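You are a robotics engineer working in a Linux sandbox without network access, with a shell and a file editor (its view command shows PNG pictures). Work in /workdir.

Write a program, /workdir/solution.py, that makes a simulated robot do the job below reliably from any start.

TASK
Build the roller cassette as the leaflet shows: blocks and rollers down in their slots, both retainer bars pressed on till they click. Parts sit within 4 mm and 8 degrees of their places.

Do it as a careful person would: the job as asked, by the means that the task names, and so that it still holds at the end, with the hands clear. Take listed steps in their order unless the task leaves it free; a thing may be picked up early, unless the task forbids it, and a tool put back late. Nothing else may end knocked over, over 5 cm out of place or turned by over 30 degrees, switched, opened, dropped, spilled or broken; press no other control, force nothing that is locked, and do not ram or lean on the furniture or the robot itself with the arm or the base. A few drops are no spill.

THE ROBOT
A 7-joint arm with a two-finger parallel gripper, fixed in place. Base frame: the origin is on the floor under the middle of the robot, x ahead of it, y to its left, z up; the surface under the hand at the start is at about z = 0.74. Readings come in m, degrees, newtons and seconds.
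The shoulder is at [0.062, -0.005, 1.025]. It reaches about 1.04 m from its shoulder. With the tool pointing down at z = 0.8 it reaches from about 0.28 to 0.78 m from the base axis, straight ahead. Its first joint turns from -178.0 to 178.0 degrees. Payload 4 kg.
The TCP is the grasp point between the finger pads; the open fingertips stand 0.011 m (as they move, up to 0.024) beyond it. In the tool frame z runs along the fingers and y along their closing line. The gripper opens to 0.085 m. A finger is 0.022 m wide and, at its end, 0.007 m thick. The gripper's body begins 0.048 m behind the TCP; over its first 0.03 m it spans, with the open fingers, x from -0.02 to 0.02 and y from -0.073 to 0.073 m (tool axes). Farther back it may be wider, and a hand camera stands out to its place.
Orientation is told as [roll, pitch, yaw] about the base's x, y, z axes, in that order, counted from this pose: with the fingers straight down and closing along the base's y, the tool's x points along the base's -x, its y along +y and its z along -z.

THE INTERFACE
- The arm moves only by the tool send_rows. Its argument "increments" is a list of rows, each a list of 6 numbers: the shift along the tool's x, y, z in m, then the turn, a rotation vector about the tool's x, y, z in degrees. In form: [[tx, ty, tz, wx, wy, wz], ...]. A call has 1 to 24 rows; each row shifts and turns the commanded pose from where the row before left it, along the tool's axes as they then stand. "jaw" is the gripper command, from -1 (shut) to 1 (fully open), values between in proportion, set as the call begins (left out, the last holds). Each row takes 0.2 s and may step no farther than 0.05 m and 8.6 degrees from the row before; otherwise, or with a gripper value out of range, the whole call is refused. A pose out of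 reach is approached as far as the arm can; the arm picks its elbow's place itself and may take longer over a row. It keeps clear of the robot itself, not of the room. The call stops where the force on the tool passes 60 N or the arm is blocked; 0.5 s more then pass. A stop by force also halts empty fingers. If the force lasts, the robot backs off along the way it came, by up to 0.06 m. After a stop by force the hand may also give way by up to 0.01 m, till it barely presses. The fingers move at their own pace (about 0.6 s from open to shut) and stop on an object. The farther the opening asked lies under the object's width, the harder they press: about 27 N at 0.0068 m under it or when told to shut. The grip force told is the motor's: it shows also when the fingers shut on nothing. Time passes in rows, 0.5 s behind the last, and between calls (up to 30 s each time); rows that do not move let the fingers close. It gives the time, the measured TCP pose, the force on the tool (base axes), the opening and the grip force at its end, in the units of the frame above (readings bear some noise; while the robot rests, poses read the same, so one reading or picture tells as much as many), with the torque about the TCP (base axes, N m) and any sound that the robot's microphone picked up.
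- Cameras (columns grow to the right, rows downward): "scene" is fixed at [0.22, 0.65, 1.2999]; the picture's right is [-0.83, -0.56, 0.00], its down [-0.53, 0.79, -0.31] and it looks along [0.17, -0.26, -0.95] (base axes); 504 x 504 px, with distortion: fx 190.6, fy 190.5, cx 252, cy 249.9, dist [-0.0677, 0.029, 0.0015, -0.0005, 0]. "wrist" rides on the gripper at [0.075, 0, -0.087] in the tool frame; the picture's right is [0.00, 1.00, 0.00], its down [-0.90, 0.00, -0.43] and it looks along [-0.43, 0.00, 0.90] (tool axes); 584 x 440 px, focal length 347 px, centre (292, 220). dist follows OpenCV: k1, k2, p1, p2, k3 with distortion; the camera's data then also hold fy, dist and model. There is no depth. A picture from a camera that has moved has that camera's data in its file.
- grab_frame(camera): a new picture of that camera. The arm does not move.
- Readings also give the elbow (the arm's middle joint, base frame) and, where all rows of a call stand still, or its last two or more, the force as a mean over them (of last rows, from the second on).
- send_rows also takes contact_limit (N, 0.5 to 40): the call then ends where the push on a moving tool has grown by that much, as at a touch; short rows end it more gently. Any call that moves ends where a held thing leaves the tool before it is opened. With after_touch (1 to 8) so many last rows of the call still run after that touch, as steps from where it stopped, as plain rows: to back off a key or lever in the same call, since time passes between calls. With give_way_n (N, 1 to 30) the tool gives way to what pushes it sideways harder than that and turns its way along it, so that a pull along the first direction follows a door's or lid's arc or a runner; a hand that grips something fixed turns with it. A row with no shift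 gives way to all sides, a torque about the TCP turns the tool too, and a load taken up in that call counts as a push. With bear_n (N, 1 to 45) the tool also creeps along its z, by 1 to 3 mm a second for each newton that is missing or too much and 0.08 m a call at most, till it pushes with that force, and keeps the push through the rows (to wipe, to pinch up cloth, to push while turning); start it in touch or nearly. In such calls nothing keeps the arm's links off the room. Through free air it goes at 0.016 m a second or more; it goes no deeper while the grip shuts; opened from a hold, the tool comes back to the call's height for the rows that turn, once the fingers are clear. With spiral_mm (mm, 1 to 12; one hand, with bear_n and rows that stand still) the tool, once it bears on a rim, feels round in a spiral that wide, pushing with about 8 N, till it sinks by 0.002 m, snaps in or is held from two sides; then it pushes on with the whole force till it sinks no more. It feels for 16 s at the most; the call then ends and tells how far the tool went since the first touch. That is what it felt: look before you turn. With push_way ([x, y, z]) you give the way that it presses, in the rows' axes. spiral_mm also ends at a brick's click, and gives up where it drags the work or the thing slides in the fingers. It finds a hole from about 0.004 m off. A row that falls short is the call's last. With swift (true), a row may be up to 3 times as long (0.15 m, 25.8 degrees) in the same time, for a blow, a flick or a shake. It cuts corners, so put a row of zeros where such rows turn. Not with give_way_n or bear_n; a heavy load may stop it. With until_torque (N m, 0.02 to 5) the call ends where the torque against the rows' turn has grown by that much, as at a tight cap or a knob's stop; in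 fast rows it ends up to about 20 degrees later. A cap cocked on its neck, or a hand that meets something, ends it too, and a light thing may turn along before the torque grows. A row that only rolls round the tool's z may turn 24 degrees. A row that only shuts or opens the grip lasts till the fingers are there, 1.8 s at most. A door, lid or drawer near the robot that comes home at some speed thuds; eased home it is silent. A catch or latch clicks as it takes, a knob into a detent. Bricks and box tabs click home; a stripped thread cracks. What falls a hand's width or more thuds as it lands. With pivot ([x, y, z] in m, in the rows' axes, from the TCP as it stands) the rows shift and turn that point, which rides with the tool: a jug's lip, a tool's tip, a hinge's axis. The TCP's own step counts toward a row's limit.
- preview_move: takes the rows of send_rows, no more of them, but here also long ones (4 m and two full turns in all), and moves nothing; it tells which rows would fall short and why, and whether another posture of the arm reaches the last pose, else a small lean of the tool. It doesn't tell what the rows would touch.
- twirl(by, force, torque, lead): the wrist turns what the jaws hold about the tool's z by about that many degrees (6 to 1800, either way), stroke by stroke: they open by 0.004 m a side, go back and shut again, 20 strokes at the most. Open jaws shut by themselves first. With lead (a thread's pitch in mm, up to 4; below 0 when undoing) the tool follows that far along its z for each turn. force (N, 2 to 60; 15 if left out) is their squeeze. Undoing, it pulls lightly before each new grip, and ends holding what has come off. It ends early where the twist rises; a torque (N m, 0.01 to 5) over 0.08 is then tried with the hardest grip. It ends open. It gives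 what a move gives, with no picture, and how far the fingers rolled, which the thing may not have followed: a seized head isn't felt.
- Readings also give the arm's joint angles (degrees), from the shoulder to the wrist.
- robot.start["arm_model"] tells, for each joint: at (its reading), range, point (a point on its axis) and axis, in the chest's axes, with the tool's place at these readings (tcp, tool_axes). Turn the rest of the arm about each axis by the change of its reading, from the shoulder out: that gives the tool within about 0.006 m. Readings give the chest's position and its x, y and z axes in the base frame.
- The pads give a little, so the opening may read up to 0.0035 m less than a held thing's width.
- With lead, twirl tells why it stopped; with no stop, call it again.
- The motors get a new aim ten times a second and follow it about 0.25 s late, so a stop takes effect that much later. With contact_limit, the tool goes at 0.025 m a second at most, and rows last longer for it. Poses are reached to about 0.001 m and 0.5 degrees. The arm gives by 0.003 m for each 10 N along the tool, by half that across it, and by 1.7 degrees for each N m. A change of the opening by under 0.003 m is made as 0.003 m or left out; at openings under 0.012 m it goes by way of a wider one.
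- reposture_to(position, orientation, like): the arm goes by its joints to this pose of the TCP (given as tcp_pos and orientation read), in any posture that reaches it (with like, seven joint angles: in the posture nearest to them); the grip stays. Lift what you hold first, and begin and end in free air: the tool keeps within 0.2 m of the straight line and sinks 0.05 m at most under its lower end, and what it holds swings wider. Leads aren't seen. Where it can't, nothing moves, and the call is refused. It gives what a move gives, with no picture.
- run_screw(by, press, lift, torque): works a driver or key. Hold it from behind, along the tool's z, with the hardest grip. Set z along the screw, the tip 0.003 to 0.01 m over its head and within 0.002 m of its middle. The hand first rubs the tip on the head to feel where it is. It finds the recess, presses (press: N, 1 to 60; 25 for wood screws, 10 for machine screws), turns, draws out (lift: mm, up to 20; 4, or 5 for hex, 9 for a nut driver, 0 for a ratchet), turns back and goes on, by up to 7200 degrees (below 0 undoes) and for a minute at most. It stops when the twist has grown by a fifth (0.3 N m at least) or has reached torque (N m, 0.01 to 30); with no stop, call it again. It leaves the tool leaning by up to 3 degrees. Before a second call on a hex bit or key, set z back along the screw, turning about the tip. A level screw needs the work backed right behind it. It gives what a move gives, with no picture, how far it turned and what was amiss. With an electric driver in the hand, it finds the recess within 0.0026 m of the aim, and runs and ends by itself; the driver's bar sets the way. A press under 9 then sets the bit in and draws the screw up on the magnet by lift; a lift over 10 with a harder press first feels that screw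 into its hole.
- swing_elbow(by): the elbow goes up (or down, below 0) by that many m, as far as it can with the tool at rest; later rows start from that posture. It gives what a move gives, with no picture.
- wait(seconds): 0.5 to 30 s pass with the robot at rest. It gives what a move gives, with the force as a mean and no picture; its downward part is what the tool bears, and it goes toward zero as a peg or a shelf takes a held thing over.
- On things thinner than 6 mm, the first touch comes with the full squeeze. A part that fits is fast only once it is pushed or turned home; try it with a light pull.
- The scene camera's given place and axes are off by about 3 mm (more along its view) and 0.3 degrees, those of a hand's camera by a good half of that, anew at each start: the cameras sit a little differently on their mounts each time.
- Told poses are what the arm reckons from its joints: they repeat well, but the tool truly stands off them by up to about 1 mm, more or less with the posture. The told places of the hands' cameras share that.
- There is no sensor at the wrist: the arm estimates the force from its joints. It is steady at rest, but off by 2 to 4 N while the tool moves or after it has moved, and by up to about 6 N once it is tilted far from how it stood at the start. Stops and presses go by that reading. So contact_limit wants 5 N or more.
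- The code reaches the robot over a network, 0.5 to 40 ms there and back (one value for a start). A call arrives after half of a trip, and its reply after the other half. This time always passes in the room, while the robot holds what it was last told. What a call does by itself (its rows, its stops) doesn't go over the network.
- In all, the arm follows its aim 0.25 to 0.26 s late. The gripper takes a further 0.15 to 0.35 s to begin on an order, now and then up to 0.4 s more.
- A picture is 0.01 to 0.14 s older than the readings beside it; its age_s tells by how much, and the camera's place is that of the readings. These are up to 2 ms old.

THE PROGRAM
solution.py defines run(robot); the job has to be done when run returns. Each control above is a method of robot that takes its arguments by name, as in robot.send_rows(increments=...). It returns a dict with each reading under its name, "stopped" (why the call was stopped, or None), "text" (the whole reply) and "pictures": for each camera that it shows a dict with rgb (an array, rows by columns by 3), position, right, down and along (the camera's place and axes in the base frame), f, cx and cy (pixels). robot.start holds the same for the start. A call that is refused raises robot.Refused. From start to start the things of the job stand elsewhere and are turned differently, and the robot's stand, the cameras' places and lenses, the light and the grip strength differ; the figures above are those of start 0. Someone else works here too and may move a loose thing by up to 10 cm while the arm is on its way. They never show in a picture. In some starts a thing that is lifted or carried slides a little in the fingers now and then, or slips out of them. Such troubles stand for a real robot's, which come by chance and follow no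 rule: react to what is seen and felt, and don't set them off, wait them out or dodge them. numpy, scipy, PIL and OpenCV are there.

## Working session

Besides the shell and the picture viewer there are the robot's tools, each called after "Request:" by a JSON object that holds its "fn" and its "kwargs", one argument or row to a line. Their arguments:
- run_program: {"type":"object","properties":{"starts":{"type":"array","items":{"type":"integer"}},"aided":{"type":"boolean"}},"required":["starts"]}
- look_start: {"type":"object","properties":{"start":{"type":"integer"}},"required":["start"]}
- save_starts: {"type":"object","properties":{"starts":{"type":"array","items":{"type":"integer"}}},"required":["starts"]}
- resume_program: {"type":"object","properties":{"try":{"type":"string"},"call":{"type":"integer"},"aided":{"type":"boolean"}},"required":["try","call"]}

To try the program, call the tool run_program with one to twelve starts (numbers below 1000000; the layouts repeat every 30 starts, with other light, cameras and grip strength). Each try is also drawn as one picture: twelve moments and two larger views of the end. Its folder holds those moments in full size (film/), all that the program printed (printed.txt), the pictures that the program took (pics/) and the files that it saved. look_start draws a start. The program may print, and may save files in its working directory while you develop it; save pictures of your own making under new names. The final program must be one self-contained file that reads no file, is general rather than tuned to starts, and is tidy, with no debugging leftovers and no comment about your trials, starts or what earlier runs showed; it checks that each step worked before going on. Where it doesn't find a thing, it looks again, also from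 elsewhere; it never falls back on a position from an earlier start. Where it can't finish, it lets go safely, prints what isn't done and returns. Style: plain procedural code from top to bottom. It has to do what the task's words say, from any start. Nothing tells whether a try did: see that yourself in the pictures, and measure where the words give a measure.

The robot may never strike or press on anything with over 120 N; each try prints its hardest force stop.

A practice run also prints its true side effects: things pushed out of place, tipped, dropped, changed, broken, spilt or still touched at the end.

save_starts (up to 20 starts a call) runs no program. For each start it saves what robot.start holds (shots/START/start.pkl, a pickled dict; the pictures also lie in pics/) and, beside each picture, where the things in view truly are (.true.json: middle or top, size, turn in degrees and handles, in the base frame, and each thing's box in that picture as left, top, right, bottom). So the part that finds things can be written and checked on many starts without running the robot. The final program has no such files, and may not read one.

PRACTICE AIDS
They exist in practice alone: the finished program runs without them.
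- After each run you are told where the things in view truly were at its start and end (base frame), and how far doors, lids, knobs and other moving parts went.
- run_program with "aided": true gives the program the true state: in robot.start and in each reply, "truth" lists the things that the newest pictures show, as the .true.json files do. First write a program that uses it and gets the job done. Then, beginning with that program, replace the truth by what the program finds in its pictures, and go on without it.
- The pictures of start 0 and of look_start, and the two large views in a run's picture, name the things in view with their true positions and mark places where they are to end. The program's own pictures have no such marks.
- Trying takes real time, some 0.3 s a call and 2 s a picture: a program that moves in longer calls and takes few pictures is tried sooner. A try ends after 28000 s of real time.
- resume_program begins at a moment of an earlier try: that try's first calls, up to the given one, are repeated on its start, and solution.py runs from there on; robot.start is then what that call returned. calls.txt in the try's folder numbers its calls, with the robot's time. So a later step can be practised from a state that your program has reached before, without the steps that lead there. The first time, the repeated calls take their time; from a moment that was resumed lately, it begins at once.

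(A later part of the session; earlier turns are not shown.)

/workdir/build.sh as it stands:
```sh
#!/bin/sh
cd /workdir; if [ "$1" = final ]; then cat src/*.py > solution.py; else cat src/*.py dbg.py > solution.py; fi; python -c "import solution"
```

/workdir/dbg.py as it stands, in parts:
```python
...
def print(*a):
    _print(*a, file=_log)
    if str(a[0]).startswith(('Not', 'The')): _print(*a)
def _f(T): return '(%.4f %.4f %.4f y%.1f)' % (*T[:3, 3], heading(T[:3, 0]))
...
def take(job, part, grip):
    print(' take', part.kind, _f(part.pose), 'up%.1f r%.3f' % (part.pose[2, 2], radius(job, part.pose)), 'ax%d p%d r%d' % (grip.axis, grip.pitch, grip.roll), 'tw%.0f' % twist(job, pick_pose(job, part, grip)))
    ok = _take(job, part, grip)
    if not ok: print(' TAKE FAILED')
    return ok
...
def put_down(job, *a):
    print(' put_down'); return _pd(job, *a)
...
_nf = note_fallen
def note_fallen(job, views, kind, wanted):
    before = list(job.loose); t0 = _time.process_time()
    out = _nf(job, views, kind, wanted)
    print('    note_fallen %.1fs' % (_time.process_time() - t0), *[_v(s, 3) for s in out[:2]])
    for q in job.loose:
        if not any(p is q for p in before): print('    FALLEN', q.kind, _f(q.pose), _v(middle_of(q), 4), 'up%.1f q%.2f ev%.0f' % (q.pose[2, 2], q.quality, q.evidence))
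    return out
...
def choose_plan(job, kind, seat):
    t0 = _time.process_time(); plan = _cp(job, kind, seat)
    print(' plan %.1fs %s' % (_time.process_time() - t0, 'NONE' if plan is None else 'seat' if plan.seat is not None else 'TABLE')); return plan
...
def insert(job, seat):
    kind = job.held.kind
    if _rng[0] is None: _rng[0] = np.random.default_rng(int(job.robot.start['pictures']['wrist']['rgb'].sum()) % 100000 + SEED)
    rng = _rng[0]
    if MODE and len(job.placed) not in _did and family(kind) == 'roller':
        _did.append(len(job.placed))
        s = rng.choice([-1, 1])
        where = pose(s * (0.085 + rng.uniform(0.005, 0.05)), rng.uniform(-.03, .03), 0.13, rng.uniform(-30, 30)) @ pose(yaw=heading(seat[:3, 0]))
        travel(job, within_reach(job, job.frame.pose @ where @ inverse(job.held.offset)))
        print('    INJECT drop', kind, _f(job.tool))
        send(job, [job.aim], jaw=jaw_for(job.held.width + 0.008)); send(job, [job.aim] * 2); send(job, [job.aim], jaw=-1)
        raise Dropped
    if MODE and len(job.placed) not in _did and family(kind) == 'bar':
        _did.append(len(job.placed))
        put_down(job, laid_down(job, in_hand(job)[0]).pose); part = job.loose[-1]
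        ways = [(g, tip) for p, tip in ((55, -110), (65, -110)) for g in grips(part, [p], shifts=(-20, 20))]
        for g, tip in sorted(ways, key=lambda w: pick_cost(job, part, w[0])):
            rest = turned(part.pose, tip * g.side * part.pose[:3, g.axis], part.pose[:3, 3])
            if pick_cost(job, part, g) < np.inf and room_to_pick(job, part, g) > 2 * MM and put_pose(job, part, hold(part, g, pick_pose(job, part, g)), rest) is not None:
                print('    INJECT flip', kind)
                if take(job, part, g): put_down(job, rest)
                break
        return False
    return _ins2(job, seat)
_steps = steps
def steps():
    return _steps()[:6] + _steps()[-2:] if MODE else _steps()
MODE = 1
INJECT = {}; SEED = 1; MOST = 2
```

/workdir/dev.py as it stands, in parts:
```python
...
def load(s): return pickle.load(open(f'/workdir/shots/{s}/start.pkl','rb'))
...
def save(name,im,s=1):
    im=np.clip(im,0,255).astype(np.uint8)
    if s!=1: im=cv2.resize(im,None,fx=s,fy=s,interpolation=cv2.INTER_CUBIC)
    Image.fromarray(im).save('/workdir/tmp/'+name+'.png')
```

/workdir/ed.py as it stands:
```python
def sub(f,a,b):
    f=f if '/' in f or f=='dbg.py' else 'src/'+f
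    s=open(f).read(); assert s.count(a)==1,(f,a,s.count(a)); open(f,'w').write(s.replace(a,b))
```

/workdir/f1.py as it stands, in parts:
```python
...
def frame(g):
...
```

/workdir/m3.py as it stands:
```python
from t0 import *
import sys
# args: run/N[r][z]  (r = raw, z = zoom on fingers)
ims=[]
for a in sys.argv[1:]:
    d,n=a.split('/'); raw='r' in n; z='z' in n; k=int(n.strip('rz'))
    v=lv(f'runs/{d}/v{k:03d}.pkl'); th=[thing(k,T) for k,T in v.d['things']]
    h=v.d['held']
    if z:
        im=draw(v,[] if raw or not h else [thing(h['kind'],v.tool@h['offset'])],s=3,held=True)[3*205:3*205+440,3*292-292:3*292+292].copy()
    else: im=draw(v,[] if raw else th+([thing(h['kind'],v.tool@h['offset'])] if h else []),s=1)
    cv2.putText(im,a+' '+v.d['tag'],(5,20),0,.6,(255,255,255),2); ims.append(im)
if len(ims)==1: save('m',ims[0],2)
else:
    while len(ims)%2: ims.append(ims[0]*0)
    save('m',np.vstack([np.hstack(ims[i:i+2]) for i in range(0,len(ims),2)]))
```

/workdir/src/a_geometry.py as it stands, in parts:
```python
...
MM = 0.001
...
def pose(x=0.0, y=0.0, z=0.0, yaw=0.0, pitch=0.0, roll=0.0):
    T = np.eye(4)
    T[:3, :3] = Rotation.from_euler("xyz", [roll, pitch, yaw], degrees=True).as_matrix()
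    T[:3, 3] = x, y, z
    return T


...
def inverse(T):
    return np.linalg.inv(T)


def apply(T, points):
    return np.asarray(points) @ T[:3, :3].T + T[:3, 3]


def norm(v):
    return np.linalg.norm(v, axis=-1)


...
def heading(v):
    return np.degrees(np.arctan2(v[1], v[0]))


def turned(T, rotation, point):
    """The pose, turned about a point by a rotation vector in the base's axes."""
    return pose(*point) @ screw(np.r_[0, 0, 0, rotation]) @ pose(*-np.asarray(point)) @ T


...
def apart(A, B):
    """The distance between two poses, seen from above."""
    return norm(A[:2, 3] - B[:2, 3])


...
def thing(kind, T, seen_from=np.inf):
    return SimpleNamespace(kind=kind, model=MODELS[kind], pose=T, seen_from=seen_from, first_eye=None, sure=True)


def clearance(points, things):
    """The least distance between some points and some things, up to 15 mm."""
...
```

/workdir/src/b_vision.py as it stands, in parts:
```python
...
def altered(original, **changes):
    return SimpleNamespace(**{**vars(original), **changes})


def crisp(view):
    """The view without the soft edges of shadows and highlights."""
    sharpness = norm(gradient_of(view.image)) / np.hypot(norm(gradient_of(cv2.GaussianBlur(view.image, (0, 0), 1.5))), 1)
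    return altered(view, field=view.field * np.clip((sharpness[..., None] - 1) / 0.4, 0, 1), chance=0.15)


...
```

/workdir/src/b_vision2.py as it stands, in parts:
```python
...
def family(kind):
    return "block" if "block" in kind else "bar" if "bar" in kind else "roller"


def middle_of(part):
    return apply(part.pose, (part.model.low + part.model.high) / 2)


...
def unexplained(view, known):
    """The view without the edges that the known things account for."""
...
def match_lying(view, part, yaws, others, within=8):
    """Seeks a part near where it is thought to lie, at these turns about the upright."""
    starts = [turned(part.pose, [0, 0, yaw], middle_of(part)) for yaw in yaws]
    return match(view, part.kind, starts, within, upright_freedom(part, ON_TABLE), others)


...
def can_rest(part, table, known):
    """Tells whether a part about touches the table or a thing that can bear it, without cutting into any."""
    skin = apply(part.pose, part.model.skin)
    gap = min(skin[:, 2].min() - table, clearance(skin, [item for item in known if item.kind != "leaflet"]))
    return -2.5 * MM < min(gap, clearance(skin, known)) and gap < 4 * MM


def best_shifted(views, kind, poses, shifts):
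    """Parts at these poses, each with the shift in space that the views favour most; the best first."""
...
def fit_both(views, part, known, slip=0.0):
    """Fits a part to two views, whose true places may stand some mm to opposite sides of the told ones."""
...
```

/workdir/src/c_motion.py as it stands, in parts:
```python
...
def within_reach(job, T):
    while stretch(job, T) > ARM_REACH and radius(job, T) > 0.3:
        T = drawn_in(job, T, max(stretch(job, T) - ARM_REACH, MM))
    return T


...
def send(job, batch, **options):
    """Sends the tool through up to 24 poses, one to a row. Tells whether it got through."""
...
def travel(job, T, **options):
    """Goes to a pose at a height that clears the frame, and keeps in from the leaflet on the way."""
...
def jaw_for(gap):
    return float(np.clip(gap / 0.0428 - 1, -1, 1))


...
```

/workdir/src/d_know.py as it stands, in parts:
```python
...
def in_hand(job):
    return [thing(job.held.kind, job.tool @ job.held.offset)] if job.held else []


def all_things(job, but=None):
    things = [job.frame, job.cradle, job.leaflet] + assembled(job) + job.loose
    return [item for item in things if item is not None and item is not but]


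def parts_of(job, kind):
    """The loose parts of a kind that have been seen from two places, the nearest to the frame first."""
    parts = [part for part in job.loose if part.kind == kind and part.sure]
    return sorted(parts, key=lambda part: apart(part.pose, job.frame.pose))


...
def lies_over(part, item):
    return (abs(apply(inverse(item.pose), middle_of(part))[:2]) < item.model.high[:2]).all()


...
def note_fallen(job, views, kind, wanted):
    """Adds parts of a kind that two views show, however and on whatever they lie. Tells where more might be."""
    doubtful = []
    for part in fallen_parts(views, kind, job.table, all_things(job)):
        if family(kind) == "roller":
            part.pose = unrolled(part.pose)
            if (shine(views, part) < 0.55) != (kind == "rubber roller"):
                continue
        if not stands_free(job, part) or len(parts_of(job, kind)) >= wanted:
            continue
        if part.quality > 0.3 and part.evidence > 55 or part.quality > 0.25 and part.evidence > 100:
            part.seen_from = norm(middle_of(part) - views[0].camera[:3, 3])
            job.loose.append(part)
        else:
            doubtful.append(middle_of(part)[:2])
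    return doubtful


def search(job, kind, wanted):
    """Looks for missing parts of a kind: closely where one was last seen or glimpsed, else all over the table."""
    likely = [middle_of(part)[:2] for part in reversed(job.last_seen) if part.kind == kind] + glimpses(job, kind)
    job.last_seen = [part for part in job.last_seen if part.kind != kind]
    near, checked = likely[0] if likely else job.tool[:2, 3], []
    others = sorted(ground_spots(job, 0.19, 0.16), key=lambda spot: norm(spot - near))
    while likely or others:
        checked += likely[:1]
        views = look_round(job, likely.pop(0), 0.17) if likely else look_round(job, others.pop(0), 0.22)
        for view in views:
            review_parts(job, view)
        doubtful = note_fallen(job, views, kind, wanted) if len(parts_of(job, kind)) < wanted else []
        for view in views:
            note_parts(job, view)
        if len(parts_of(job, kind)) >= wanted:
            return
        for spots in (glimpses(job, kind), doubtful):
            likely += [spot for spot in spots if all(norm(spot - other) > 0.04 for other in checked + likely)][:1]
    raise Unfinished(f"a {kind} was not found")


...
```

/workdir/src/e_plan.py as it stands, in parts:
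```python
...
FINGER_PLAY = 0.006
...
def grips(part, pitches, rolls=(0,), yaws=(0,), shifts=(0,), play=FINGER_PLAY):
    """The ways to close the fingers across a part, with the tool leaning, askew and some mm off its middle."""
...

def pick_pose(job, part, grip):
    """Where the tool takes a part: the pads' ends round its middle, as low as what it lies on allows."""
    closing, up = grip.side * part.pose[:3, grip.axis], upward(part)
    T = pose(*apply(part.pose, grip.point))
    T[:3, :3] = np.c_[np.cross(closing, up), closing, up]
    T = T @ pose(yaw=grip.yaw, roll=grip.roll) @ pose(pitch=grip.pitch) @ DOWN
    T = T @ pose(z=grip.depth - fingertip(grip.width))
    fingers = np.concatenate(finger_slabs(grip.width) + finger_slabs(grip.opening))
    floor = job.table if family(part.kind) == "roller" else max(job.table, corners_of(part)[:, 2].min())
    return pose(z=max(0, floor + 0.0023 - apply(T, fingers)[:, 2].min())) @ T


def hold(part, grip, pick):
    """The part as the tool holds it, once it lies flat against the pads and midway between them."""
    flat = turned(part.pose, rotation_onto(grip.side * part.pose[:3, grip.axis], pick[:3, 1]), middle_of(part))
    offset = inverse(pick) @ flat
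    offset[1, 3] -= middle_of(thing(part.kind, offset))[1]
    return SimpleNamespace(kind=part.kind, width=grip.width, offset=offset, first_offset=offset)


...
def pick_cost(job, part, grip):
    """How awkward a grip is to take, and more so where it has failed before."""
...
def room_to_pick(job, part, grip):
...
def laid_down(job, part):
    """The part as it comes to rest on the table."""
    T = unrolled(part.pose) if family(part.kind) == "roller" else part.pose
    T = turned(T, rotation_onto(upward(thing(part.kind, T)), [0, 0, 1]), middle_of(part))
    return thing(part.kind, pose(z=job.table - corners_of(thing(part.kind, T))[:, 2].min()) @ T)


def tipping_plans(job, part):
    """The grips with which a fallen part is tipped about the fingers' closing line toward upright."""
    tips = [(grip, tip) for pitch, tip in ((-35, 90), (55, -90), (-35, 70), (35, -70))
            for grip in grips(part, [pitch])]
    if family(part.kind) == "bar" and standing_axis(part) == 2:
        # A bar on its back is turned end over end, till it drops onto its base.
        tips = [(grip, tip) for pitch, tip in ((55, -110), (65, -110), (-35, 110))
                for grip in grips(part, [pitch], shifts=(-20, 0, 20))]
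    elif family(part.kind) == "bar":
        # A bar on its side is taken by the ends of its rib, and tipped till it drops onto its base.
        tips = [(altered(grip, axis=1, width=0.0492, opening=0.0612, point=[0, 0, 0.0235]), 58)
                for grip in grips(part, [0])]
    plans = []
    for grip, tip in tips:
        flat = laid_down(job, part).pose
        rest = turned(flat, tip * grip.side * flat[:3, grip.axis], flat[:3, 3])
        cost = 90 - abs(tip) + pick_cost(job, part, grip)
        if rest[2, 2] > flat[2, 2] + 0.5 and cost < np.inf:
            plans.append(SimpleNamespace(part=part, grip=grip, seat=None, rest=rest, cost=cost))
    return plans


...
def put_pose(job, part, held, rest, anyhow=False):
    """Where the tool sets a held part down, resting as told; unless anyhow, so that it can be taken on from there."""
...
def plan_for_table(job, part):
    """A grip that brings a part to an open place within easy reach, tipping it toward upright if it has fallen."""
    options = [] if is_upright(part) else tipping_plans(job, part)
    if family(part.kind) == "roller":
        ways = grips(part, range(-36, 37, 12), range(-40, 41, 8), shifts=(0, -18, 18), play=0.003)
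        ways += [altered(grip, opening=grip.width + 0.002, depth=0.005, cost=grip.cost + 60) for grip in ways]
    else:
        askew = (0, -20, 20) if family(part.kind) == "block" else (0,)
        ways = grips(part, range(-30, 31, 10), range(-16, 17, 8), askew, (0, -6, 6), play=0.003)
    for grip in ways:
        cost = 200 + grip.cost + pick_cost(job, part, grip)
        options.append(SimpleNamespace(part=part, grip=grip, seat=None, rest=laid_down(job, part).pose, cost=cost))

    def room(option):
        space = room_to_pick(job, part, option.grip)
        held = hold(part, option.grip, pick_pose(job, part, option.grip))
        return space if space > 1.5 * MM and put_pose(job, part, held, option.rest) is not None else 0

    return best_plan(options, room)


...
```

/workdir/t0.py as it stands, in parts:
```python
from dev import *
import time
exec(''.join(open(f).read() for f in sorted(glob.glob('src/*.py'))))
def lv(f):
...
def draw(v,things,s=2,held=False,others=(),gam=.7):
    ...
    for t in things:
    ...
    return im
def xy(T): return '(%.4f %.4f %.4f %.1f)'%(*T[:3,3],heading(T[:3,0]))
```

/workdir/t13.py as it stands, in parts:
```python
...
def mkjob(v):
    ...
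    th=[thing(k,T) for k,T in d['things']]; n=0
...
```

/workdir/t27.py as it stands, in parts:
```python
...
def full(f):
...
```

```bash
cd /workdir && awk '/INJECT/{f=1} f' runs/028_start1/log.txt | grep -v "lower\|set_jaw\|hold\|frame ok" | cut -c1-125 | awk '/look_round/{printf "%s ",$2; next} {print}' | head -32; cat > t46.py <<'E'
from t13 import *
import multiprocessing as mp
C=[('028_start12',n,(0.622,0.371,0.752,-101)) for n in (32,34,44)]+[('028_start1',n,(0.7,0.163,0.752,133)) for n in (69,71,73,79,89,97)]
def one(c):
    run,n,m=c; kind='metal roller'
    V=[lv(f'runs/{run}/v{k:03d}.pkl') for k in (n,n+1)]; job=mkjob(V[1]); known=all_things(job); s='%s %d'%(run,n)
    for U in ([unexplained(crisp(v),known) for v in V],[unexplained(v,known) for v in V]):
        B=best_shifted(U,kind,[pose(*m[:3],m[3]+y) for y in (-1,0,1)],MM*np.array(list(product(range(-6,7),range(-6,7),(-2,-1,0)))))[0]
        p=max((fit_both(U,B,known,sl) for sl in (-2.6,-1.3,0,1.3,2.6)),key=lambda p:p.evidence)
        s+=' | %s q%.2f ev%.0f'%(xy(p.pose),p.quality,p.evidence)
        s+=' single '+' '.join('%.2f/%.0f'%(h.quality,h.evidence) for h in [match_lying(u,p,(-1,0,1),known) for u in U])
    return s,np.hstack([draw(v,[],s=1) for v in V])
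if __name__=='__main__':
    R=mp.Pool(2).map(one,C)
    for s,_ in R: print(s)
    save('m',np.vstack([R[i][1] for i in (1,3,4)]))
E
export OMP_NUM_THREADS=1 OPENBLAS_NUM_THREADS=1; python t46.py | head -20
```

```text
    INJECT drop metal roller (0.6611 0.0952 0.8825 y39.9)
 SEARCH metal roller 2 1
v028 v029     note_fallen 51.0s
    FALLEN metal roller (0.7439 0.0810 0.7491 y84.2) [0.7439 0.0810 0.7491] up1.0 q0.31 ev77
 SEARCH done
 plan 13.0s seat
 take metal roller (0.5577 0.3635 0.7692 y-74.6) up1.0 r0.616 ax1 p0 r0 tw69
  look v030 take t=336 J [24 55 -28 62 24 68 55] dev-12
 insert metal roller (0.0000 -0.0210 0.0240 y180.0) r0.504
  look v031 sight t=352 J [-1 35 -8 88 5 57 4] dev-5
  look v032 sight t=359 J [-0 38 -7 90 5 52 3] dev-4
    release at [0.1 -21.5 24.2 0.0 -0.0 -179.8]
 -> inserted
  look v033 sits t=378 J [-0 36 -7 88 5 56 4] dev-5
    sits=1 metal roller q0.54 d[-0.4 -0.1 0.0 0.0 0.0 0.1]
 plan 24.3s TABLE
 take metal roller (0.7458 0.0807 0.7495 y82.7) up1.0 r0.690 ax1 p-24 r40 tw-5
  look v034 take t=412 J [36 55 10 83 57 43 -1] dev5
 TAKE FAILED
 plan 21.6s TABLE
 take metal roller (0.7476 0.0802 0.7504 y84.5) up1.0 r0.692 ax1 p-36 r40 tw-1
  look v035 take t=441 J [38 62 10 71 52 58 4] dev5
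 put_down
    DROPPED in travel put_down (0.6367 0.1033 0.8931 y70.7) gap0.0 None stopped in row 11: the held thing left the tool; the 
 SEARCH metal roller 1 0
v036 v037     note_fallen 56.6s [0.738 0.185]
    FALLEN metal roller (0.7368 0.1804 0.7915 y107.0) [0.7368 0.1804 0.7915] up0.8 q0.31 ev64
 SEARCH done
 plan 2.9s seat
 take metal roller (0.7375 0.1867 0.7916 y107.7) up0.8 r0.703 ax1 p0 r4 tw112
  look v038 take t=509 J [-8 75 -38 24 4 88 102] dev-6
    GONE metal roller (0.7375 0.1867 0.7916 y107.7)
028_start12 32 | (0.6191 0.3719 0.7481 -99.8) q0.27 ev61 single 0.33/39 0.29/28 | (0.6169 0.3724 0.7467 -100.1) q0.37 ev71 single 0.39/19 0.60/58
028_start12 34 | (0.6205 0.3718 0.7506 -101.5) q0.27 ev57 single 0.34/37 0.34/38 | (0.6176 0.3719 0.7460 -101.6) q0.47 ev87 single 0.51/41 0.60/59
028_start12 44 | (0.6181 0.3725 0.7508 -101.1) q0.27 ev47 single 0.31/26 0.29/24 | (0.6162 0.3723 0.7469 -100.5) q0.47 ev63 single 0.50/34 0.47/30
028_start1 69 | (0.6990 0.1631 0.7501 133.3) q0.31 ev66 single 0.33/37 0.32/35 | (0.6945 0.1588 0.7500 134.3) q0.26 ev36 single 0.51/46 0.40/21
028_start1 71 | (0.6972 0.1614 0.7504 133.3) q0.22 ev32 single 0.26/24 0.30/34 | (0.6957 0.1597 0.7492 133.1) q0.29 ev40 single 0.36/13 0.50/43
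028_start1 73 | (0.6960 0.1609 0.7503 132.1) q0.19 ev25 single 0.27/21 0.25/18 | (0.6953 0.1599 0.7483 133.0) q0.32 ev36 single 0.48/31 0.35/9
028_start1 79 | (0.6992 0.1631 0.7494 133.3) q0.31 ev76 single 0.32/33 0.34/42 | (0.6965 0.1607 0.7481 133.7) q0.35 ev71 single 0.36/13 0.59/62
028_start1 89 | (0.6988 0.1633 0.7491 133.1) q0.35 ev43 single 0.42/18 0.52/30 | (0.6988 0.1634 0.7491 133.1) q0.50 ev34 single 0.50/13 0.50/22
028_start1 97 | (0.7002 0.1628 0.7483 133.2) q0.39 ev55 single 0.43/32 0.39/24 | (0.7002 0.1628 0.7484 133.2) q0.50 ev42 single 0.56/29 0.51/20
```

View /workdir/tmp/m.png

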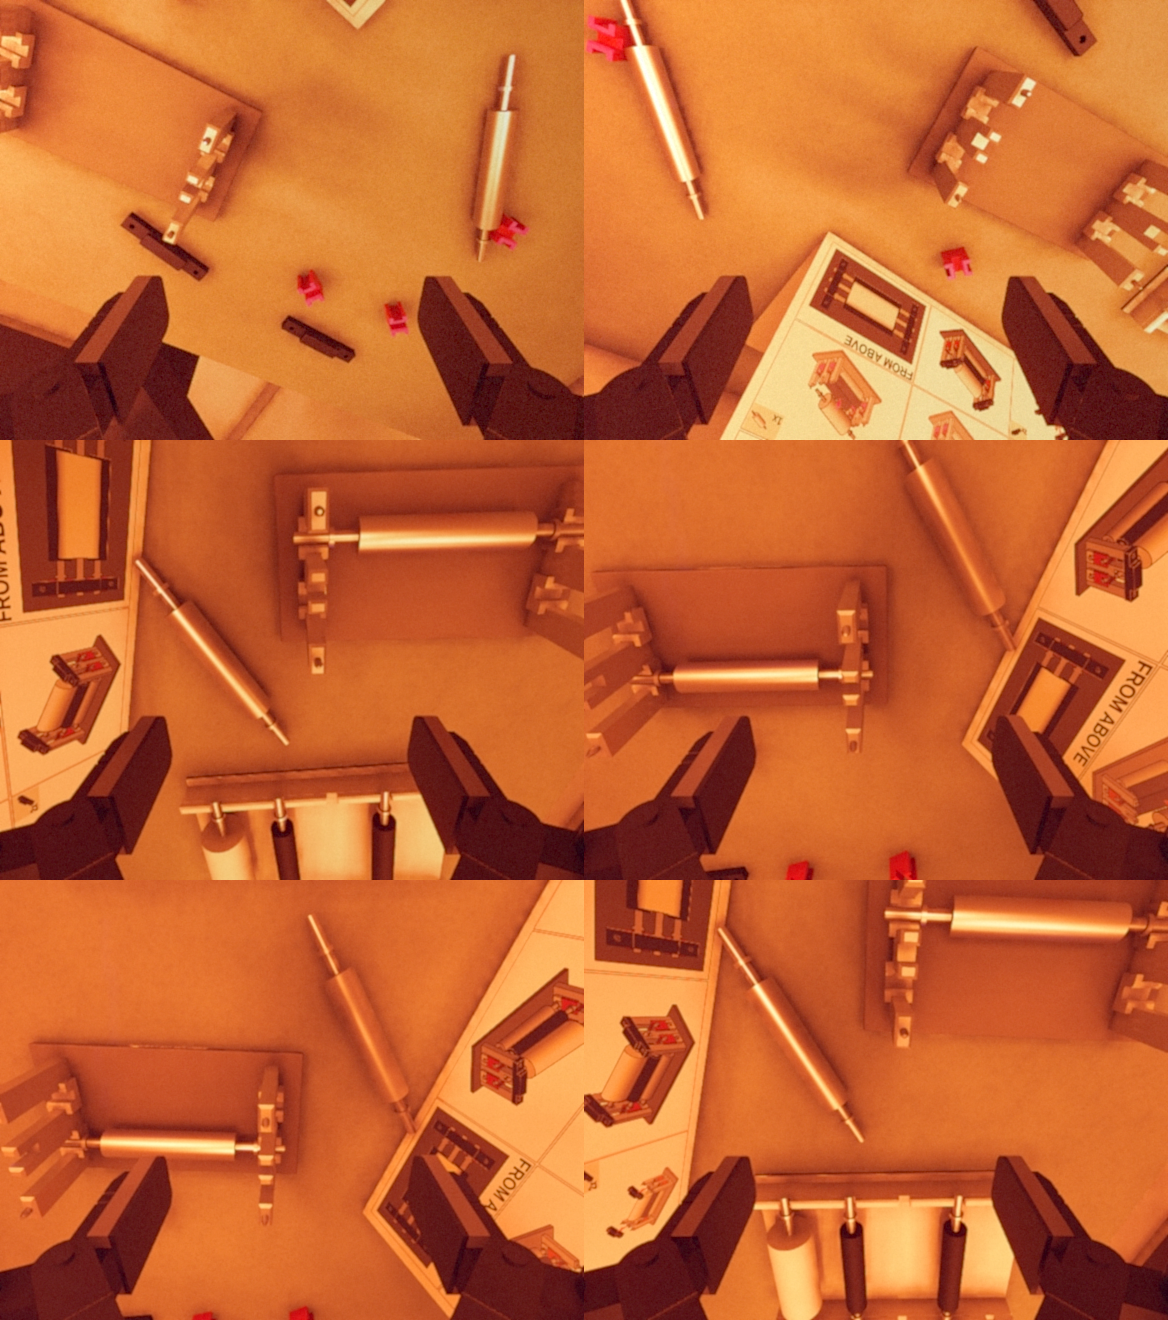

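```bash
cd /workdir && for d in runs/027* runs/028_start8; do awk -v d=$d '/^ SEARCH [a-z]* [a-z]* [0-9]/{s=d" "$2} /note_fallen.*\[/{s=s" "$3" "$4; n=1} /FALLEN/{s=s" F"$8" "$9} /SEARCH done|^Not/{if(n)print s; n=0}' $d/log.txt; done | cut -c1-220 | head -30; grep -v "lower\|set_jaw\|hold\|frame ok\|look " runs/028_start4/log.txt | awk '/INJECT/{f=1} f' | cut -c1-130 | head -70
```

```text
runs/027_start12 metal [0.214 0.600]
runs/027_start15 rubber [0.724 0.448]
runs/027_start18 low [0.683 0.033]
runs/027_start7 rubber [0.393 0.412] F[0.3927 0.4105
runs/027_start9 retainer [0.506 0.364] [0.255 0.574] [0.507 0.363] [0.506 0.362]
runs/028_start8 metal [0.888 0.064]
    INJECT drop metal roller (0.3395 0.5668 0.8818 y89.6)
 SEARCH metal roller 2 1
    note_fallen 44.0s
    FALLEN metal roller (0.3233 0.6052 0.7636 y105.9) [0.3233 0.6052 0.7636] up1.0 q0.40 ev122
 SEARCH done
 plan 1.0s seat
 take metal roller (0.3233 0.6052 0.7636 y105.9) up1.0 r0.660 ax1 p0 r4 tw33
 insert metal roller (0.0000 -0.0210 0.0240 y0.0) r0.547
    release at [0.4 -21.6 25.3 0.0 -0.4 0.0]
 -> inserted
    sits=1 metal roller q0.59 d[0.1 -0.4 0.0 -0.0 -0.0 0.1]
 plan 2.2s seat
 take metal roller (0.1418 0.6807 0.7696 y-38.7) up1.0 r0.686 ax1 p0 r0 tw58
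    INJECT drop metal roller (0.3420 0.3598 0.8819 y129.8)
 SEARCH metal roller 1 0
    note_fallen 62.5s
    FALLEN metal roller (0.3424 0.3035 0.7570 y98.8) [0.3424 0.3035 0.7570] up1.0 q0.45 ev140
 SEARCH done
 plan 3.5s seat
 take metal roller (0.3426 0.3038 0.7579 y98.9) up1.0 r0.415 ax1 p0 r0 tw74
 insert metal roller (0.0000 0.0210 0.0240 y0.0) r0.519
    release at [0.9 21.0 25.1 -0.3 -0.4 -0.2]
 -> inserted
    sits=1 metal roller q0.58 d[0.4 0.2 0.0 -0.0 0.0 -0.1]
 plan 0.1s seat
 take retainer bar (0.5586 0.2728 0.7384 y106.2) up1.0 r0.569 ax0 p0 r0 tw-12
 put_down
    release at [-262.5 -162.4 -0.0 -0.0 0.0 4.8]
 plan 0.1s seat
 take retainer bar (0.5463 0.2301 0.7385 y106.0) up1.0 r0.538 ax0 p0 r0 tw-9
 insert retainer bar (-0.0850 0.0000 0.0860 y0.0) r0.474
    release at [-85.3 0.1 86.9 -0.0 0.0 -0.1]
 -> inserted
    sits=1 retainer bar q0.65 d[0.2 0.3 -0.0 0.0 0.0 -0.0]
    move ok=1 t=661.3 miss[-0.2 0.2 -3.8 0.2 -0.1 -0.0] F[-0.7 1.1 9.8] gap0.0  
    move ok=1 t=662.2 miss[-0.4 0.1 -5.7 0.1 0.0 -0.1] F[-1.6 -1.3 14.0] gap0.0  
    move ok=1 t=663.1 miss[0.0 0.3 -6.6 0.2 -0.1 -0.0] F[-1.9 -1.9 14.9] gap0.0  {'heard': 'snap'}
    move ok=1 t=664.0 miss[0.0 0.3 -8.6 0.1 -0.1 -0.0] F[-3.4 -3.3 19.0] gap0.0  
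    move ok=1 t=664.9 miss[0.0 0.3 -10.6 0.1 -0.1 -0.0] F[-4.2 -4.1 23.0] gap0.0  
 plan 0.1s seat
 take retainer bar (0.6011 0.0928 0.7381 y142.5) up1.0 r0.549 ax0 p0 r0 tw43
 put_down
    release at [-397.5 -178.5 -0.1 0.0 0.1 42.1]
 plan 0.1s seat
 take retainer bar (0.5875 0.1003 0.7385 y143.2) up1.0 r0.537 ax0 p0 r0 tw42
 insert retainer bar (0.0850 0.0000 0.0860 y0.0) r0.599
    release at [85.4 -0.6 87.1 -0.3 -0.1 0.1]
 -> inserted
    sits=1 retainer bar q0.66 d[-0.2 -0.2 -0.0 -0.0 0.0 -0.0]
    move ok=1 t=749.5 miss[0.0 -0.0 -3.8 -0.0 -0.1 0.1] F[-1.3 -1.2 8.4] gap0.0  
    move ok=1 t=750.4 miss[0.0 -0.0 -5.7 0.0 -0.2 0.1] F[-1.8 -2.1 11.4] gap0.0  
    move ok=1 t=751.4 miss[0.0 -0.1 -7.6 -0.1 -0.3 -0.2] F[-1.3 -1.1 13.8] gap0.0  
    move ok=1 t=752.4 miss[0.2 0.2 -9.1 -0.2 -0.3 -0.2] F[-2.9 -4.1 16.5] gap0.0  {'heard': 'snap'}
    move ok=1 t=753.3 miss[0.2 0.2 -11.0 -0.2 -0.3 -0.2] F[-3.2 -4.7 19.4] gap0.0  
    move ok=1 t=754.2 miss[0.3 0.2 -13.0 -0.2 -0.4 -0.2] F[-3.7 -5.5 22.4] gap0.0  
The cassette is built.
```

```bash
cd /workdir && cat > e1.py <<'E'
from ed import sub
sub('b_vision2.py','''    """Tells whether a part about touches the table or a thing that can bear it, without cutting into any."""
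    skin = apply(part.pose, part.model.skin)
    gap = min(skin[:, 2].min() - table, clearance(skin, [item for item in known if item.kind != "leaflet"]))
    return -2.5 * MM < min(gap, clearance(skin, known)) and gap < 4 * MM
''','''    """Tells whether a part lies on the table or about touches a thing that can bear it, without cutting into any."""
    skin = apply(part.pose, part.model.skin)
    height = skin[:, 2].min() - table
    borne = (height < 4 * MM and middle_of(part)[2] < table + 0.035
             or clearance(skin, [item for item in known if item.kind != "leaflet"]) < 4 * MM)
    return borne and min(height, clearance(skin, known)) > -2.5 * MM
''')
sub('d_know.py','''def note_fallen(job, views, kind, wanted):
    """Adds parts of a kind that two views show, however and on whatever they lie. Tells where more might be."""
''','''def note_fallen(job, views, kind, wanted, suspected):
    """Adds parts of a kind that two views show, however and on whatever they lie. Tells where more might be.

    A faint sighting counts where earlier views suspected a part too, unless a pick has failed there.
    """
''')
sub('d_know.py','''        if part.quality > 0.3 and part.evidence > 55 or part.quality > 0.25 and part.evidence > 100:
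''','''        again = (any(norm(middle_of(part)[:2] - spot) < 0.008 for spot in suspected)
                 and all(apart(part.pose, T) > 0.03 for T in job.failed_picks))
        if again or part.quality > 0.3 and part.evidence > 55 or part.quality > 0.25 and part.evidence > 100:
''')
sub('d_know.py','''    near, checked = likely[0] if likely else job.tool[:2, 3], []
''','''    near, checked, suspected = likely[0] if likely else job.tool[:2, 3], [], []
''')
sub('d_know.py','''        doubtful = note_fallen(job, views, kind, wanted) if len(parts_of(job, kind)) < wanted else []
''','''        doubtful = note_fallen(job, views, kind, wanted, suspected) if len(parts_of(job, kind)) < wanted else []
        suspected += doubtful
''')
sub('dbg.py','def note_fallen(job, views, kind, wanted):','def note_fallen(job, views, kind, wanted, sus):')
sub('dbg.py','_nf(job, views, kind, wanted)','_nf(job, views, kind, wanted, sus)')
sub('dbg.py','''        put_down(job, laid_down(job, in_hand(job)[0]).pose); part = job.loose[-1]
        ways = [(g, tip) for p, tip in ((55, -110), (65, -110)) for g in grips(part, [p], shifts=(-20, 20))]
        for g, tip in sorted(ways, key=lambda w: pick_cost(job, part, w[0])):
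            rest = turned(part.pose, tip * g.side * part.pose[:3, g.axis], part.pose[:3, 3])
            if pick_cost(job, part, g) < np.inf and room_to_pick(job, part, g) > 2 * MM and put_pose(job, part, hold(part, g, pick_pose(job, part, g)), rest) is not None:
                print('    INJECT flip', kind)
                if take(job, part, g): put_down(job, rest)
                break
''','''        global is_upright, tipping_plans
        keep = is_upright, tipping_plans
        def flips(job, part):
            ways = [SimpleNamespace(part=part, grip=g, seat=None, cost=pick_cost(job, part, g), rest=turned(part.pose, tip * g.side * part.pose[:3, g.axis], part.pose[:3, 3]))
                    for p, tip in ((55, -110), (65, -110)) for g in grips(part, [p], shifts=(-20, 0, 20))]
            return [w for w in ways if w.cost < np.inf]
        is_upright, tipping_plans = (lambda part: part.pose[2, 2] < -.75), flips
        try:
            put_down(job, laid_down(job, in_hand(job)[0]).pose); part = job.loose[-1]
            plan = plan_for_table(job, part)
            print('    INJECT flip', kind, plan and plan.cost)
            if plan and take(job, part, plan.grip): put_down(job, plan.rest)
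        finally: is_upright, tipping_plans = keep
''')
E
python e1.py; cat > t45.py <<'E'
from t27 import *
def show(job,kind,seat):
    t0=time.time(); plan=choose_plan(job,kind,seat); print('plan %.1fs'%(time.time()-t0), None if plan is None else ({k:(v if np.isscalar(v) else np.round(v,3).tolist()) for k,v in vars(plan.grip).items()}, 'seat' if plan.seat is not None else plan.rest[2,:3].round(2), plan.cost))
    if plan: print('  tool z', pick_pose(job,plan.part,plan.grip)[:3,2].round(2))
    return plan
if __name__=='__main__':
  for run,n,kind,sus in (('027_start9',95,'retainer bar',(.506,.362)),('028_start12',34,'metal roller',(.615,.371))):
    V=[lv(f'runs/{run}/v{k:03d}.pkl') for k in (n,n+1)]; v,job=full(f'runs/{run}/v{n+1:03d}.pkl'); job.held=None
    job.loose=[p for p in job.loose if p.kind!=kind or lies_over(p,job.cradle)]
    note_fallen(job,V,kind,len(parts_of(job,kind))+1,[np.array(sus)]); part=job.loose[-1]; print(run,part.kind,part.pose.round(3)[:3].tolist())
    if part.kind!=kind: continue
    job.loose=[p for p in job.loose if p.kind!=kind or p is part]
    show(job,kind,steps()[len(job.placed)][1])
E
export OMP_NUM_THREADS=1 OPENBLAS_NUM_THREADS=1; python t45.py | head -20; grep -n "retainer 0\|note_fallen.*0.506\|note_fallen.*0.507" -B2 runs/027_start9/log.txt | cut -c1-80 | head -20
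```

```text
487-  look v107 look_round t=1655 J [52 43 5 41 -3 96 92] dev2
488-  look v108 look_round t=1663 J [64 45 42 42 -29 99 -77] dev14
489:    note_fallen 27.8s [0.506 0.364] [0.506 0.364]
--
499-  look v115 look_round t=1821 J [46 43 20 41 -14 98 74] dev7
500-  look v116 look_round t=1830 J [56 48 56 42 -40 103 -95] dev17
501:    note_fallen 35.1s [0.507 0.363] [0.507 0.363]
--
505-  look v119 look_round t=1908 J [34 16 3 93 -1 71 150] dev2
506-  look v120 look_round t=1916 J [59 17 36 94 -11 72 -19] dev27
507:    note_fallen 28.2s [0.506 0.362] [0.506 0.362]Traceback (most recent call last):
  File "/workdir/t45.py", line 10, in <module>
    note_fallen(job,V,kind,len(parts_of(job,kind))+1,[np.array(sus)]); part=job.loose[-1]; print(run,part.kind,part.pose.round(3)[:3].tolist())
                                                                            ~~~~~~~~~^^^^
IndexError: list index out of range
```

```bash
cd /workdir && sed -i "s/('027_start9',95,/('027_start9',115,/" t45.py; export OMP_NUM_THREADS=1 OPENBLAS_NUM_THREADS=1; python t45.py 2>&1 | head -20; grep -n "plan.*NONE\|FALLEN" runs/027_start2/log.txt | tail -4 | cut -c1-140; tail -8 runs/027_start2/log.txt | cut -c1-100
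```

```text
027_start9 retainer bar [[-0.924, -0.376, 0.063, 0.506], [0.377, -0.926, -0.002, 0.363], [0.059, 0.022, 0.998, 0.75]]
plan 5.8s None
028_start12 metal roller [[0.208, -0.978, 0.0, 0.617], [0.978, 0.208, 0.002, 0.372], [-0.002, 0.0, 1.0, 0.749]]
plan 0.9s ({'axis': 1, 'side': -1, 'pitch': 0, 'roll': 0, 'yaw': 0, 'width': np.float64(0.0237), 'opening': np.float64(0.035699999999999996), 'point': [0.0, 0.0, 0.0], 'depth': 0.01, 'cost': 0.0}, 'seat', np.float64(2.8990236647055685))
  tool z [-0. -0. -1.]
253:    FALLEN tall block (0.6029 0.3605 0.7645 y89.0) [0.6033 0.3604 0.7513] up-1.0 q0.54 ev64
300: plan 52.3s NONE
305:    FALLEN tall block (0.2968 0.3557 0.7767 y-77.0) [0.2899 0.3467 0.7698] up-0.5 q0.40 ev78
307: plan 62.5s NONE
 SEARCH tall block 1 0
  look v066 look_round t=1007 J [30 28 -38 103 21 55 70] dev-27
  look v067 look_round t=1015 J [61 24 7 104 -4 53 -86] dev5
    note_fallen 43.0s
    FALLEN tall block (0.2968 0.3557 0.7767 y-77.0) [0.2899 0.3467 0.7698] up-0.5 q0.40 ev78
 SEARCH done
 plan 62.5s NONE
Not finished: no tall block can be gripped. Still to be fitted: tall block, rubber roller, rubber ro
```

```bash
cd /workdir && cat > t47.py <<'E'
from t45 import *
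for run,n,kind,sus in (('027_start9',115,'retainer bar',(.506,.362)),('027_start2',66,'tall block',(0,0))):
    V=[lv(f'runs/{run}/v{k:03d}.pkl') for k in (n,n+1)]; v,job=full(f'runs/{run}/v{n+1:03d}.pkl'); job.held=None
    f=f'tmp/part_{run}.pkl'
    try: part=thing(kind,pickle.load(open(f,'rb'))); job.loose.append(part)
    except FileNotFoundError:
        note_fallen(job,V,kind,len(parts_of(job,kind))+1,[np.array(sus)]); part=job.loose[-1]; pickle.dump(part.pose,open(f,'wb'))
    print(run,(inverse(job.frame.pose)@part.pose).round(3)[:3].tolist(), apply(inverse(job.frame.pose),middle_of(part)).round(3))
    R=[]
    for g in grips(part,range(-40,41,10),range(-40,41,8),(0,) if 'bar' in kind else (0,-20,20),(0,-6,6) if 'block' in kind else (0,-35,35),play=.003):
        R.append((room_to_pick(job,part,g),g))
    R.sort(key=lambda r:-r[0]+r[1].cost*2e-5)
    for r,g in [x for x in R if pick_cost(job,part,x[1])<np.inf][:8]: print('  room%.1f'%(r*1e3),g.axis,g.side,'p',g.pitch,'r',g.roll,'y',g.yaw,np.round(g.point,3),pick_cost(job,part,g))
    print('  best any',R[0][0])
E
export OMP_NUM_THREADS=1 OPENBLAS_NUM_THREADS=1; python t47.py 2>&1 | head -30; python m3.py 027_start2/66r 027_start2/67r
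```

```text
027_start9 [[0.993, 0.105, -0.061, -0.11], [-0.106, 0.994, -0.016, 0.018], [0.059, 0.022, 0.998, 0.011]] [-0.111  0.017  0.02 ]
  room-2.3 0 1 p 0 r 24 y 0 [0.    0.    0.009] 3.4522618247146712
  room-2.1 0 1 p -10 r 32 y 0 [0.    0.    0.009] 2.6173826007081162
  room-2.0 0 1 p -20 r 32 y 0 [0.    0.    0.009] 1.6207974825006404
  room-3.1 0 -1 p 0 r -24 y 0 [0.    0.    0.009] 0.0
  room-2.4 0 -1 p 10 r -32 y 0 [0.    0.    0.009] 0.0
  room0.0 0 -1 p 10 r -40 y 0 [ 0.    -0.035  0.009] 0.6126263726071485
  room0.0 0 1 p -10 r 40 y 0 [ 0.    -0.035  0.009] 3.856086723338147
  room-3.6 0 -1 p -10 r -16 y 0 [0.    0.    0.009] 0.2332332983862334
  best any 0.0010962279780909103
027_start2 [[-0.354, -0.403, -0.844, -0.049], [-0.594, 0.794, -0.13, 0.002], [0.723, 0.455, -0.52, 0.038]] [-0.06  -0.     0.031]
  room0.0 2 1 p -20 r 0 y 0 [0.    0.    0.013] 0.0
  room0.0 2 1 p -30 r 0 y 0 [0.    0.    0.013] 0.0
  room0.0 1 1 p -10 r 8 y 0 [0.    0.    0.013] 2.3214258629987143
  room0.0 2 1 p -20 r 0 y 0 [ 0.    -0.006  0.013] 0.0
  room0.0 2 1 p -20 r 0 y 0 [0.    0.006 0.013] 0.0
  room0.0 2 1 p -40 r 0 y 0 [0.    0.    0.013] 0.0
  room0.0 2 1 p -20 r -8 y 0 [0.    0.    0.013] 0.5104557963776918
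  room0.0 2 1 p -20 r 8 y 0 [0.    0.    0.013] 0.0
  best any 0
```

View /workdir/tmp/m.png

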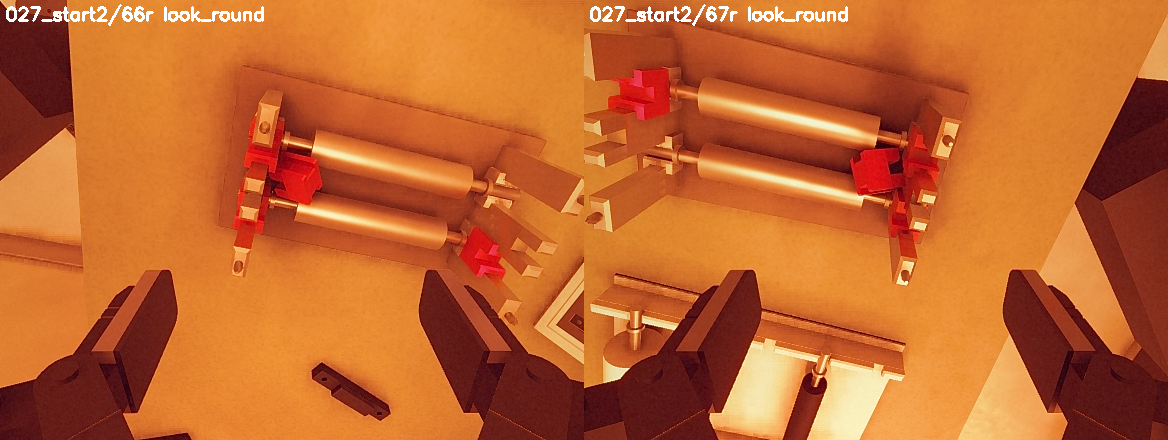

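```bash
cd /workdir && cat > t47.py <<'E'
from t45 import *
for run,n,kind,sus in (('027_start9',115,'retainer bar',(.506,.362)),('027_start2',66,'tall block',(0,0))):
    V=[lv(f'runs/{run}/v{k:03d}.pkl') for k in (n,n+1)]; v,job=full(f'runs/{run}/v{n+1:03d}.pkl'); job.held=None
    part=thing(kind,pickle.load(open(f'tmp/part_{run}.pkl','rb'))); job.loose.append(part)
    if 'bar' in kind: G=[altered(g,axis=1,width=.0492,opening=.0572,point=[x,0,.0145],depth=.002-.00015*abs(g.pitch)) for g in grips(part,range(-30,31,5)) for x in (0,-.004,.004)]
    else: G=[altered(g,depth=d) for g in grips(part,range(-40,41,10),range(-32,33,8),(0,-20,20),play=.003) for d in (0,-.005,-.01)]
    R=[(room_to_pick(job,part,g),g) for g in G if pick_cost(job,part,g)<np.inf]
    R.sort(key=lambda r:-min(r[0],.003)+r[1].cost*1e-6)
    for r,g in R[:10]: print('  room%.1f'%(r*1e3),g.axis,g.side,'p',g.pitch,'r',g.roll,'y',g.yaw,np.round(g.point,3),g.depth,pick_pose(job,part,g)[:3,2].round(2))
E
export OMP_NUM_THREADS=1 OPENBLAS_NUM_THREADS=1; python t47.py 2>&1 | head -30
```

```text
  room3.3 1 -1 p 0 r 0 y 0 [-0.004  0.     0.014] 0.002 [-0.06  0.   -1.  ]
  room4.5 1 -1 p 5 r 0 y 0 [-0.004  0.     0.014] 0.0012500000000000002 [-0.14  0.03 -0.99]
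  room3.2 1 1 p -5 r 0 y 0 [0.    0.    0.014] 0.0012500000000000002 [-0.14  0.03 -0.99]
  room3.9 1 1 p -5 r 0 y 0 [-0.004  0.     0.014] 0.0012500000000000002 [-0.14  0.03 -0.99]
  room5.3 1 -1 p 10 r 0 y 0 [0.    0.    0.014] 0.0005000000000000002 [-0.22  0.07 -0.97]
  room5.6 1 -1 p 10 r 0 y 0 [-0.004  0.     0.014] 0.0005000000000000002 [-0.22  0.07 -0.97]
  room5.7 1 1 p -10 r 0 y 0 [0.    0.    0.014] 0.0005000000000000002 [-0.22  0.07 -0.97]
  room6.0 1 1 p -10 r 0 y 0 [-0.004  0.     0.014] 0.0005000000000000002 [-0.22  0.07 -0.97]
  room6.6 1 -1 p 15 r 0 y 0 [0.    0.    0.014] -0.0002499999999999998 [-0.3   0.1  -0.95]
  room8.7 1 -1 p 15 r 0 y 0 [-0.004  0.     0.014] -0.0002499999999999998 [-0.3   0.1  -0.95]
  room2.8 1 -1 p -40 r 32 y 0 [0.    0.    0.013] -0.01 [-0.09 -0.12 -0.99]
  room2.0 1 -1 p -30 r 32 y -20 [0.    0.    0.013] -0.01 [-0.22 -0.01 -0.98]
  room1.4 1 -1 p -40 r 24 y 0 [0.    0.    0.013] -0.01 [-0.18 -0.06 -0.98]
  room0.0 2 1 p -20 r 0 y 0 [0.    0.    0.013] 0 [-0.43  0.73 -0.52]
  room0.0 2 1 p -20 r 0 y 0 [0.    0.    0.013] -0.005 [-0.43  0.73 -0.52]
  room0.0 2 1 p -20 r 0 y 0 [0.    0.    0.013] -0.01 [-0.43  0.73 -0.52]
  room0.0 2 1 p -30 r 0 y 0 [0.    0.    0.013] 0 [-0.55  0.73 -0.4 ]
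  room0.0 2 1 p -30 r 0 y 0 [0.    0.    0.013] -0.005 [-0.55  0.73 -0.4 ]
  room0.0 2 1 p -30 r 0 y 0 [0.    0.    0.013] -0.01 [-0.55  0.73 -0.4 ]
  room0.0 1 1 p -10 r 8 y 0 [0.    0.    0.013] 0 [-0.18  0.82 -0.55]
```

```bash
cd /workdir && cat > e1.py <<'E'
from ed import sub
sub('e_plan.py','''def pick_pose(''','''def rib_grips(part, pitches, height, depth):
    """The ways to close the fingers on the ends of a bar's rib, round a point at some height over its base."""
    return [altered(grip, axis=1, width=0.0492, opening=0.0492 + 2 * FINGER_PLAY, point=[0, 0, height], depth=depth)
            for grip in grips(part, pitches)]


def pick_pose(''')
sub('e_plan.py','''        tips = [(altered(grip, axis=1, width=0.0492, opening=0.0612, point=[0, 0, 0.0235]), 58)
                for grip in grips(part, [0])]
''','''        tips = [(grip, 58) for grip in rib_grips(part, [0], 0.0235, 0.007)]
''')
sub('e_plan.py','''    else:
        askew = (0, -20, 20) if family(part.kind) == "block" else (0,)
        ways = grips(part, range(-30, 31, 10), range(-16, 17, 8), askew, (0, -6, 6), play=0.003)
''','''    elif family(part.kind) == "bar":
        ways = grips(part, range(-30, 31, 10), range(-16, 17, 8), shifts=(0, -6, 6), play=0.003)
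        if is_upright(part):
            ways += [altered(grip, cost=grip.cost + 40) for grip in rib_grips(part, range(-10, 11, 5), 0.0145, 0.001)]
    else:
        ways = grips(part, range(-30, 31, 10), range(-16, 17, 8), (0, -20, 20), (0, -6, 6), play=0.003)
        ways += [altered(grip, depth=depth, cost=grip.cost + 100 - 10 * depth / MM) for depth in (0.001, -0.004, -0.009)
                 for grip in grips(part, range(-40, 41, 20), range(-32, 33, 16), (0, -20, 20), play=0.003)]
''')
sub('dbg.py','''    if MODE and len(job.placed) not in _did and family(kind) == 'roller':''','''    if MODE == 2 and len(job.placed) not in _did and family(kind) == 'block':
        _did.append(len(job.placed))
        where = pose(rng.uniform(-.1, .1), rng.uniform(-.055, .055), 0.135, rng.uniform(-40, 40)) @ pose(yaw=heading(seat[:3, 0]))
        travel(job, within_reach(job, job.frame.pose @ where @ inverse(job.held.offset)))
        print('    INJECT drop', kind, _f(job.tool), _f(where))
        send(job, [job.aim], jaw=jaw_for(job.held.width + 0.008)); send(job, [job.aim] * 2); send(job, [job.aim], jaw=-1)
        raise Dropped
    if MODE == 1 and len(job.placed) not in _did and family(kind) == 'roller':''')
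sub('dbg.py','''_steps()[:6] + _steps()[-2:] if MODE else _steps()
MODE = 1''','''_steps()[:6] + _steps()[-2:] if MODE == 1 else _steps()[-2:] + _steps()[:0] if MODE == 3 else _steps()[:10] if MODE else _steps()
MODE = 3''')
E
python e1.py; export OMP_NUM_THREADS=1 OPENBLAS_NUM_THREADS=1; cat > t47.py <<'E'
from t45 import *
for run,n,kind,sus in (('027_start9',115,'retainer bar',(.506,.362)),('027_start2',66,'tall block',(0,0))):
    v,job=full(f'runs/{run}/v{n+1:03d}.pkl'); job.held=None
    part=thing(kind,pickle.load(open(f'tmp/part_{run}.pkl','rb'))); job.loose=[p for p in job.loose if p.kind!=kind]+[part]
    show(job,kind,steps()[len(job.placed)][1])
E
python t47.py | head; ./build.sh; rm -f log.txt
```

```text
plan 7.2s ({'axis': 1, 'side': 1, 'pitch': -10, 'roll': 0, 'yaw': 0, 'width': 0.0492, 'opening': 0.061200000000000004, 'point': [0.0, 0.0, 0.014], 'depth': 0.001, 'cost': 50}, array([-0., -0.,  1.]), 250.0)
  tool z [-0.22  0.07 -0.97]
plan 40.6s ({'axis': 1, 'side': -1, 'pitch': -40, 'roll': 32, 'yaw': 0, 'width': np.float64(0.026000000000000002), 'opening': np.float64(0.032), 'point': [0.0, 0.0, 0.013], 'depth': -0.009, 'cost': 326.0}, array([1., 0., 0.]), 526.0)
  tool z [-0.09 -0.12 -0.99]
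```

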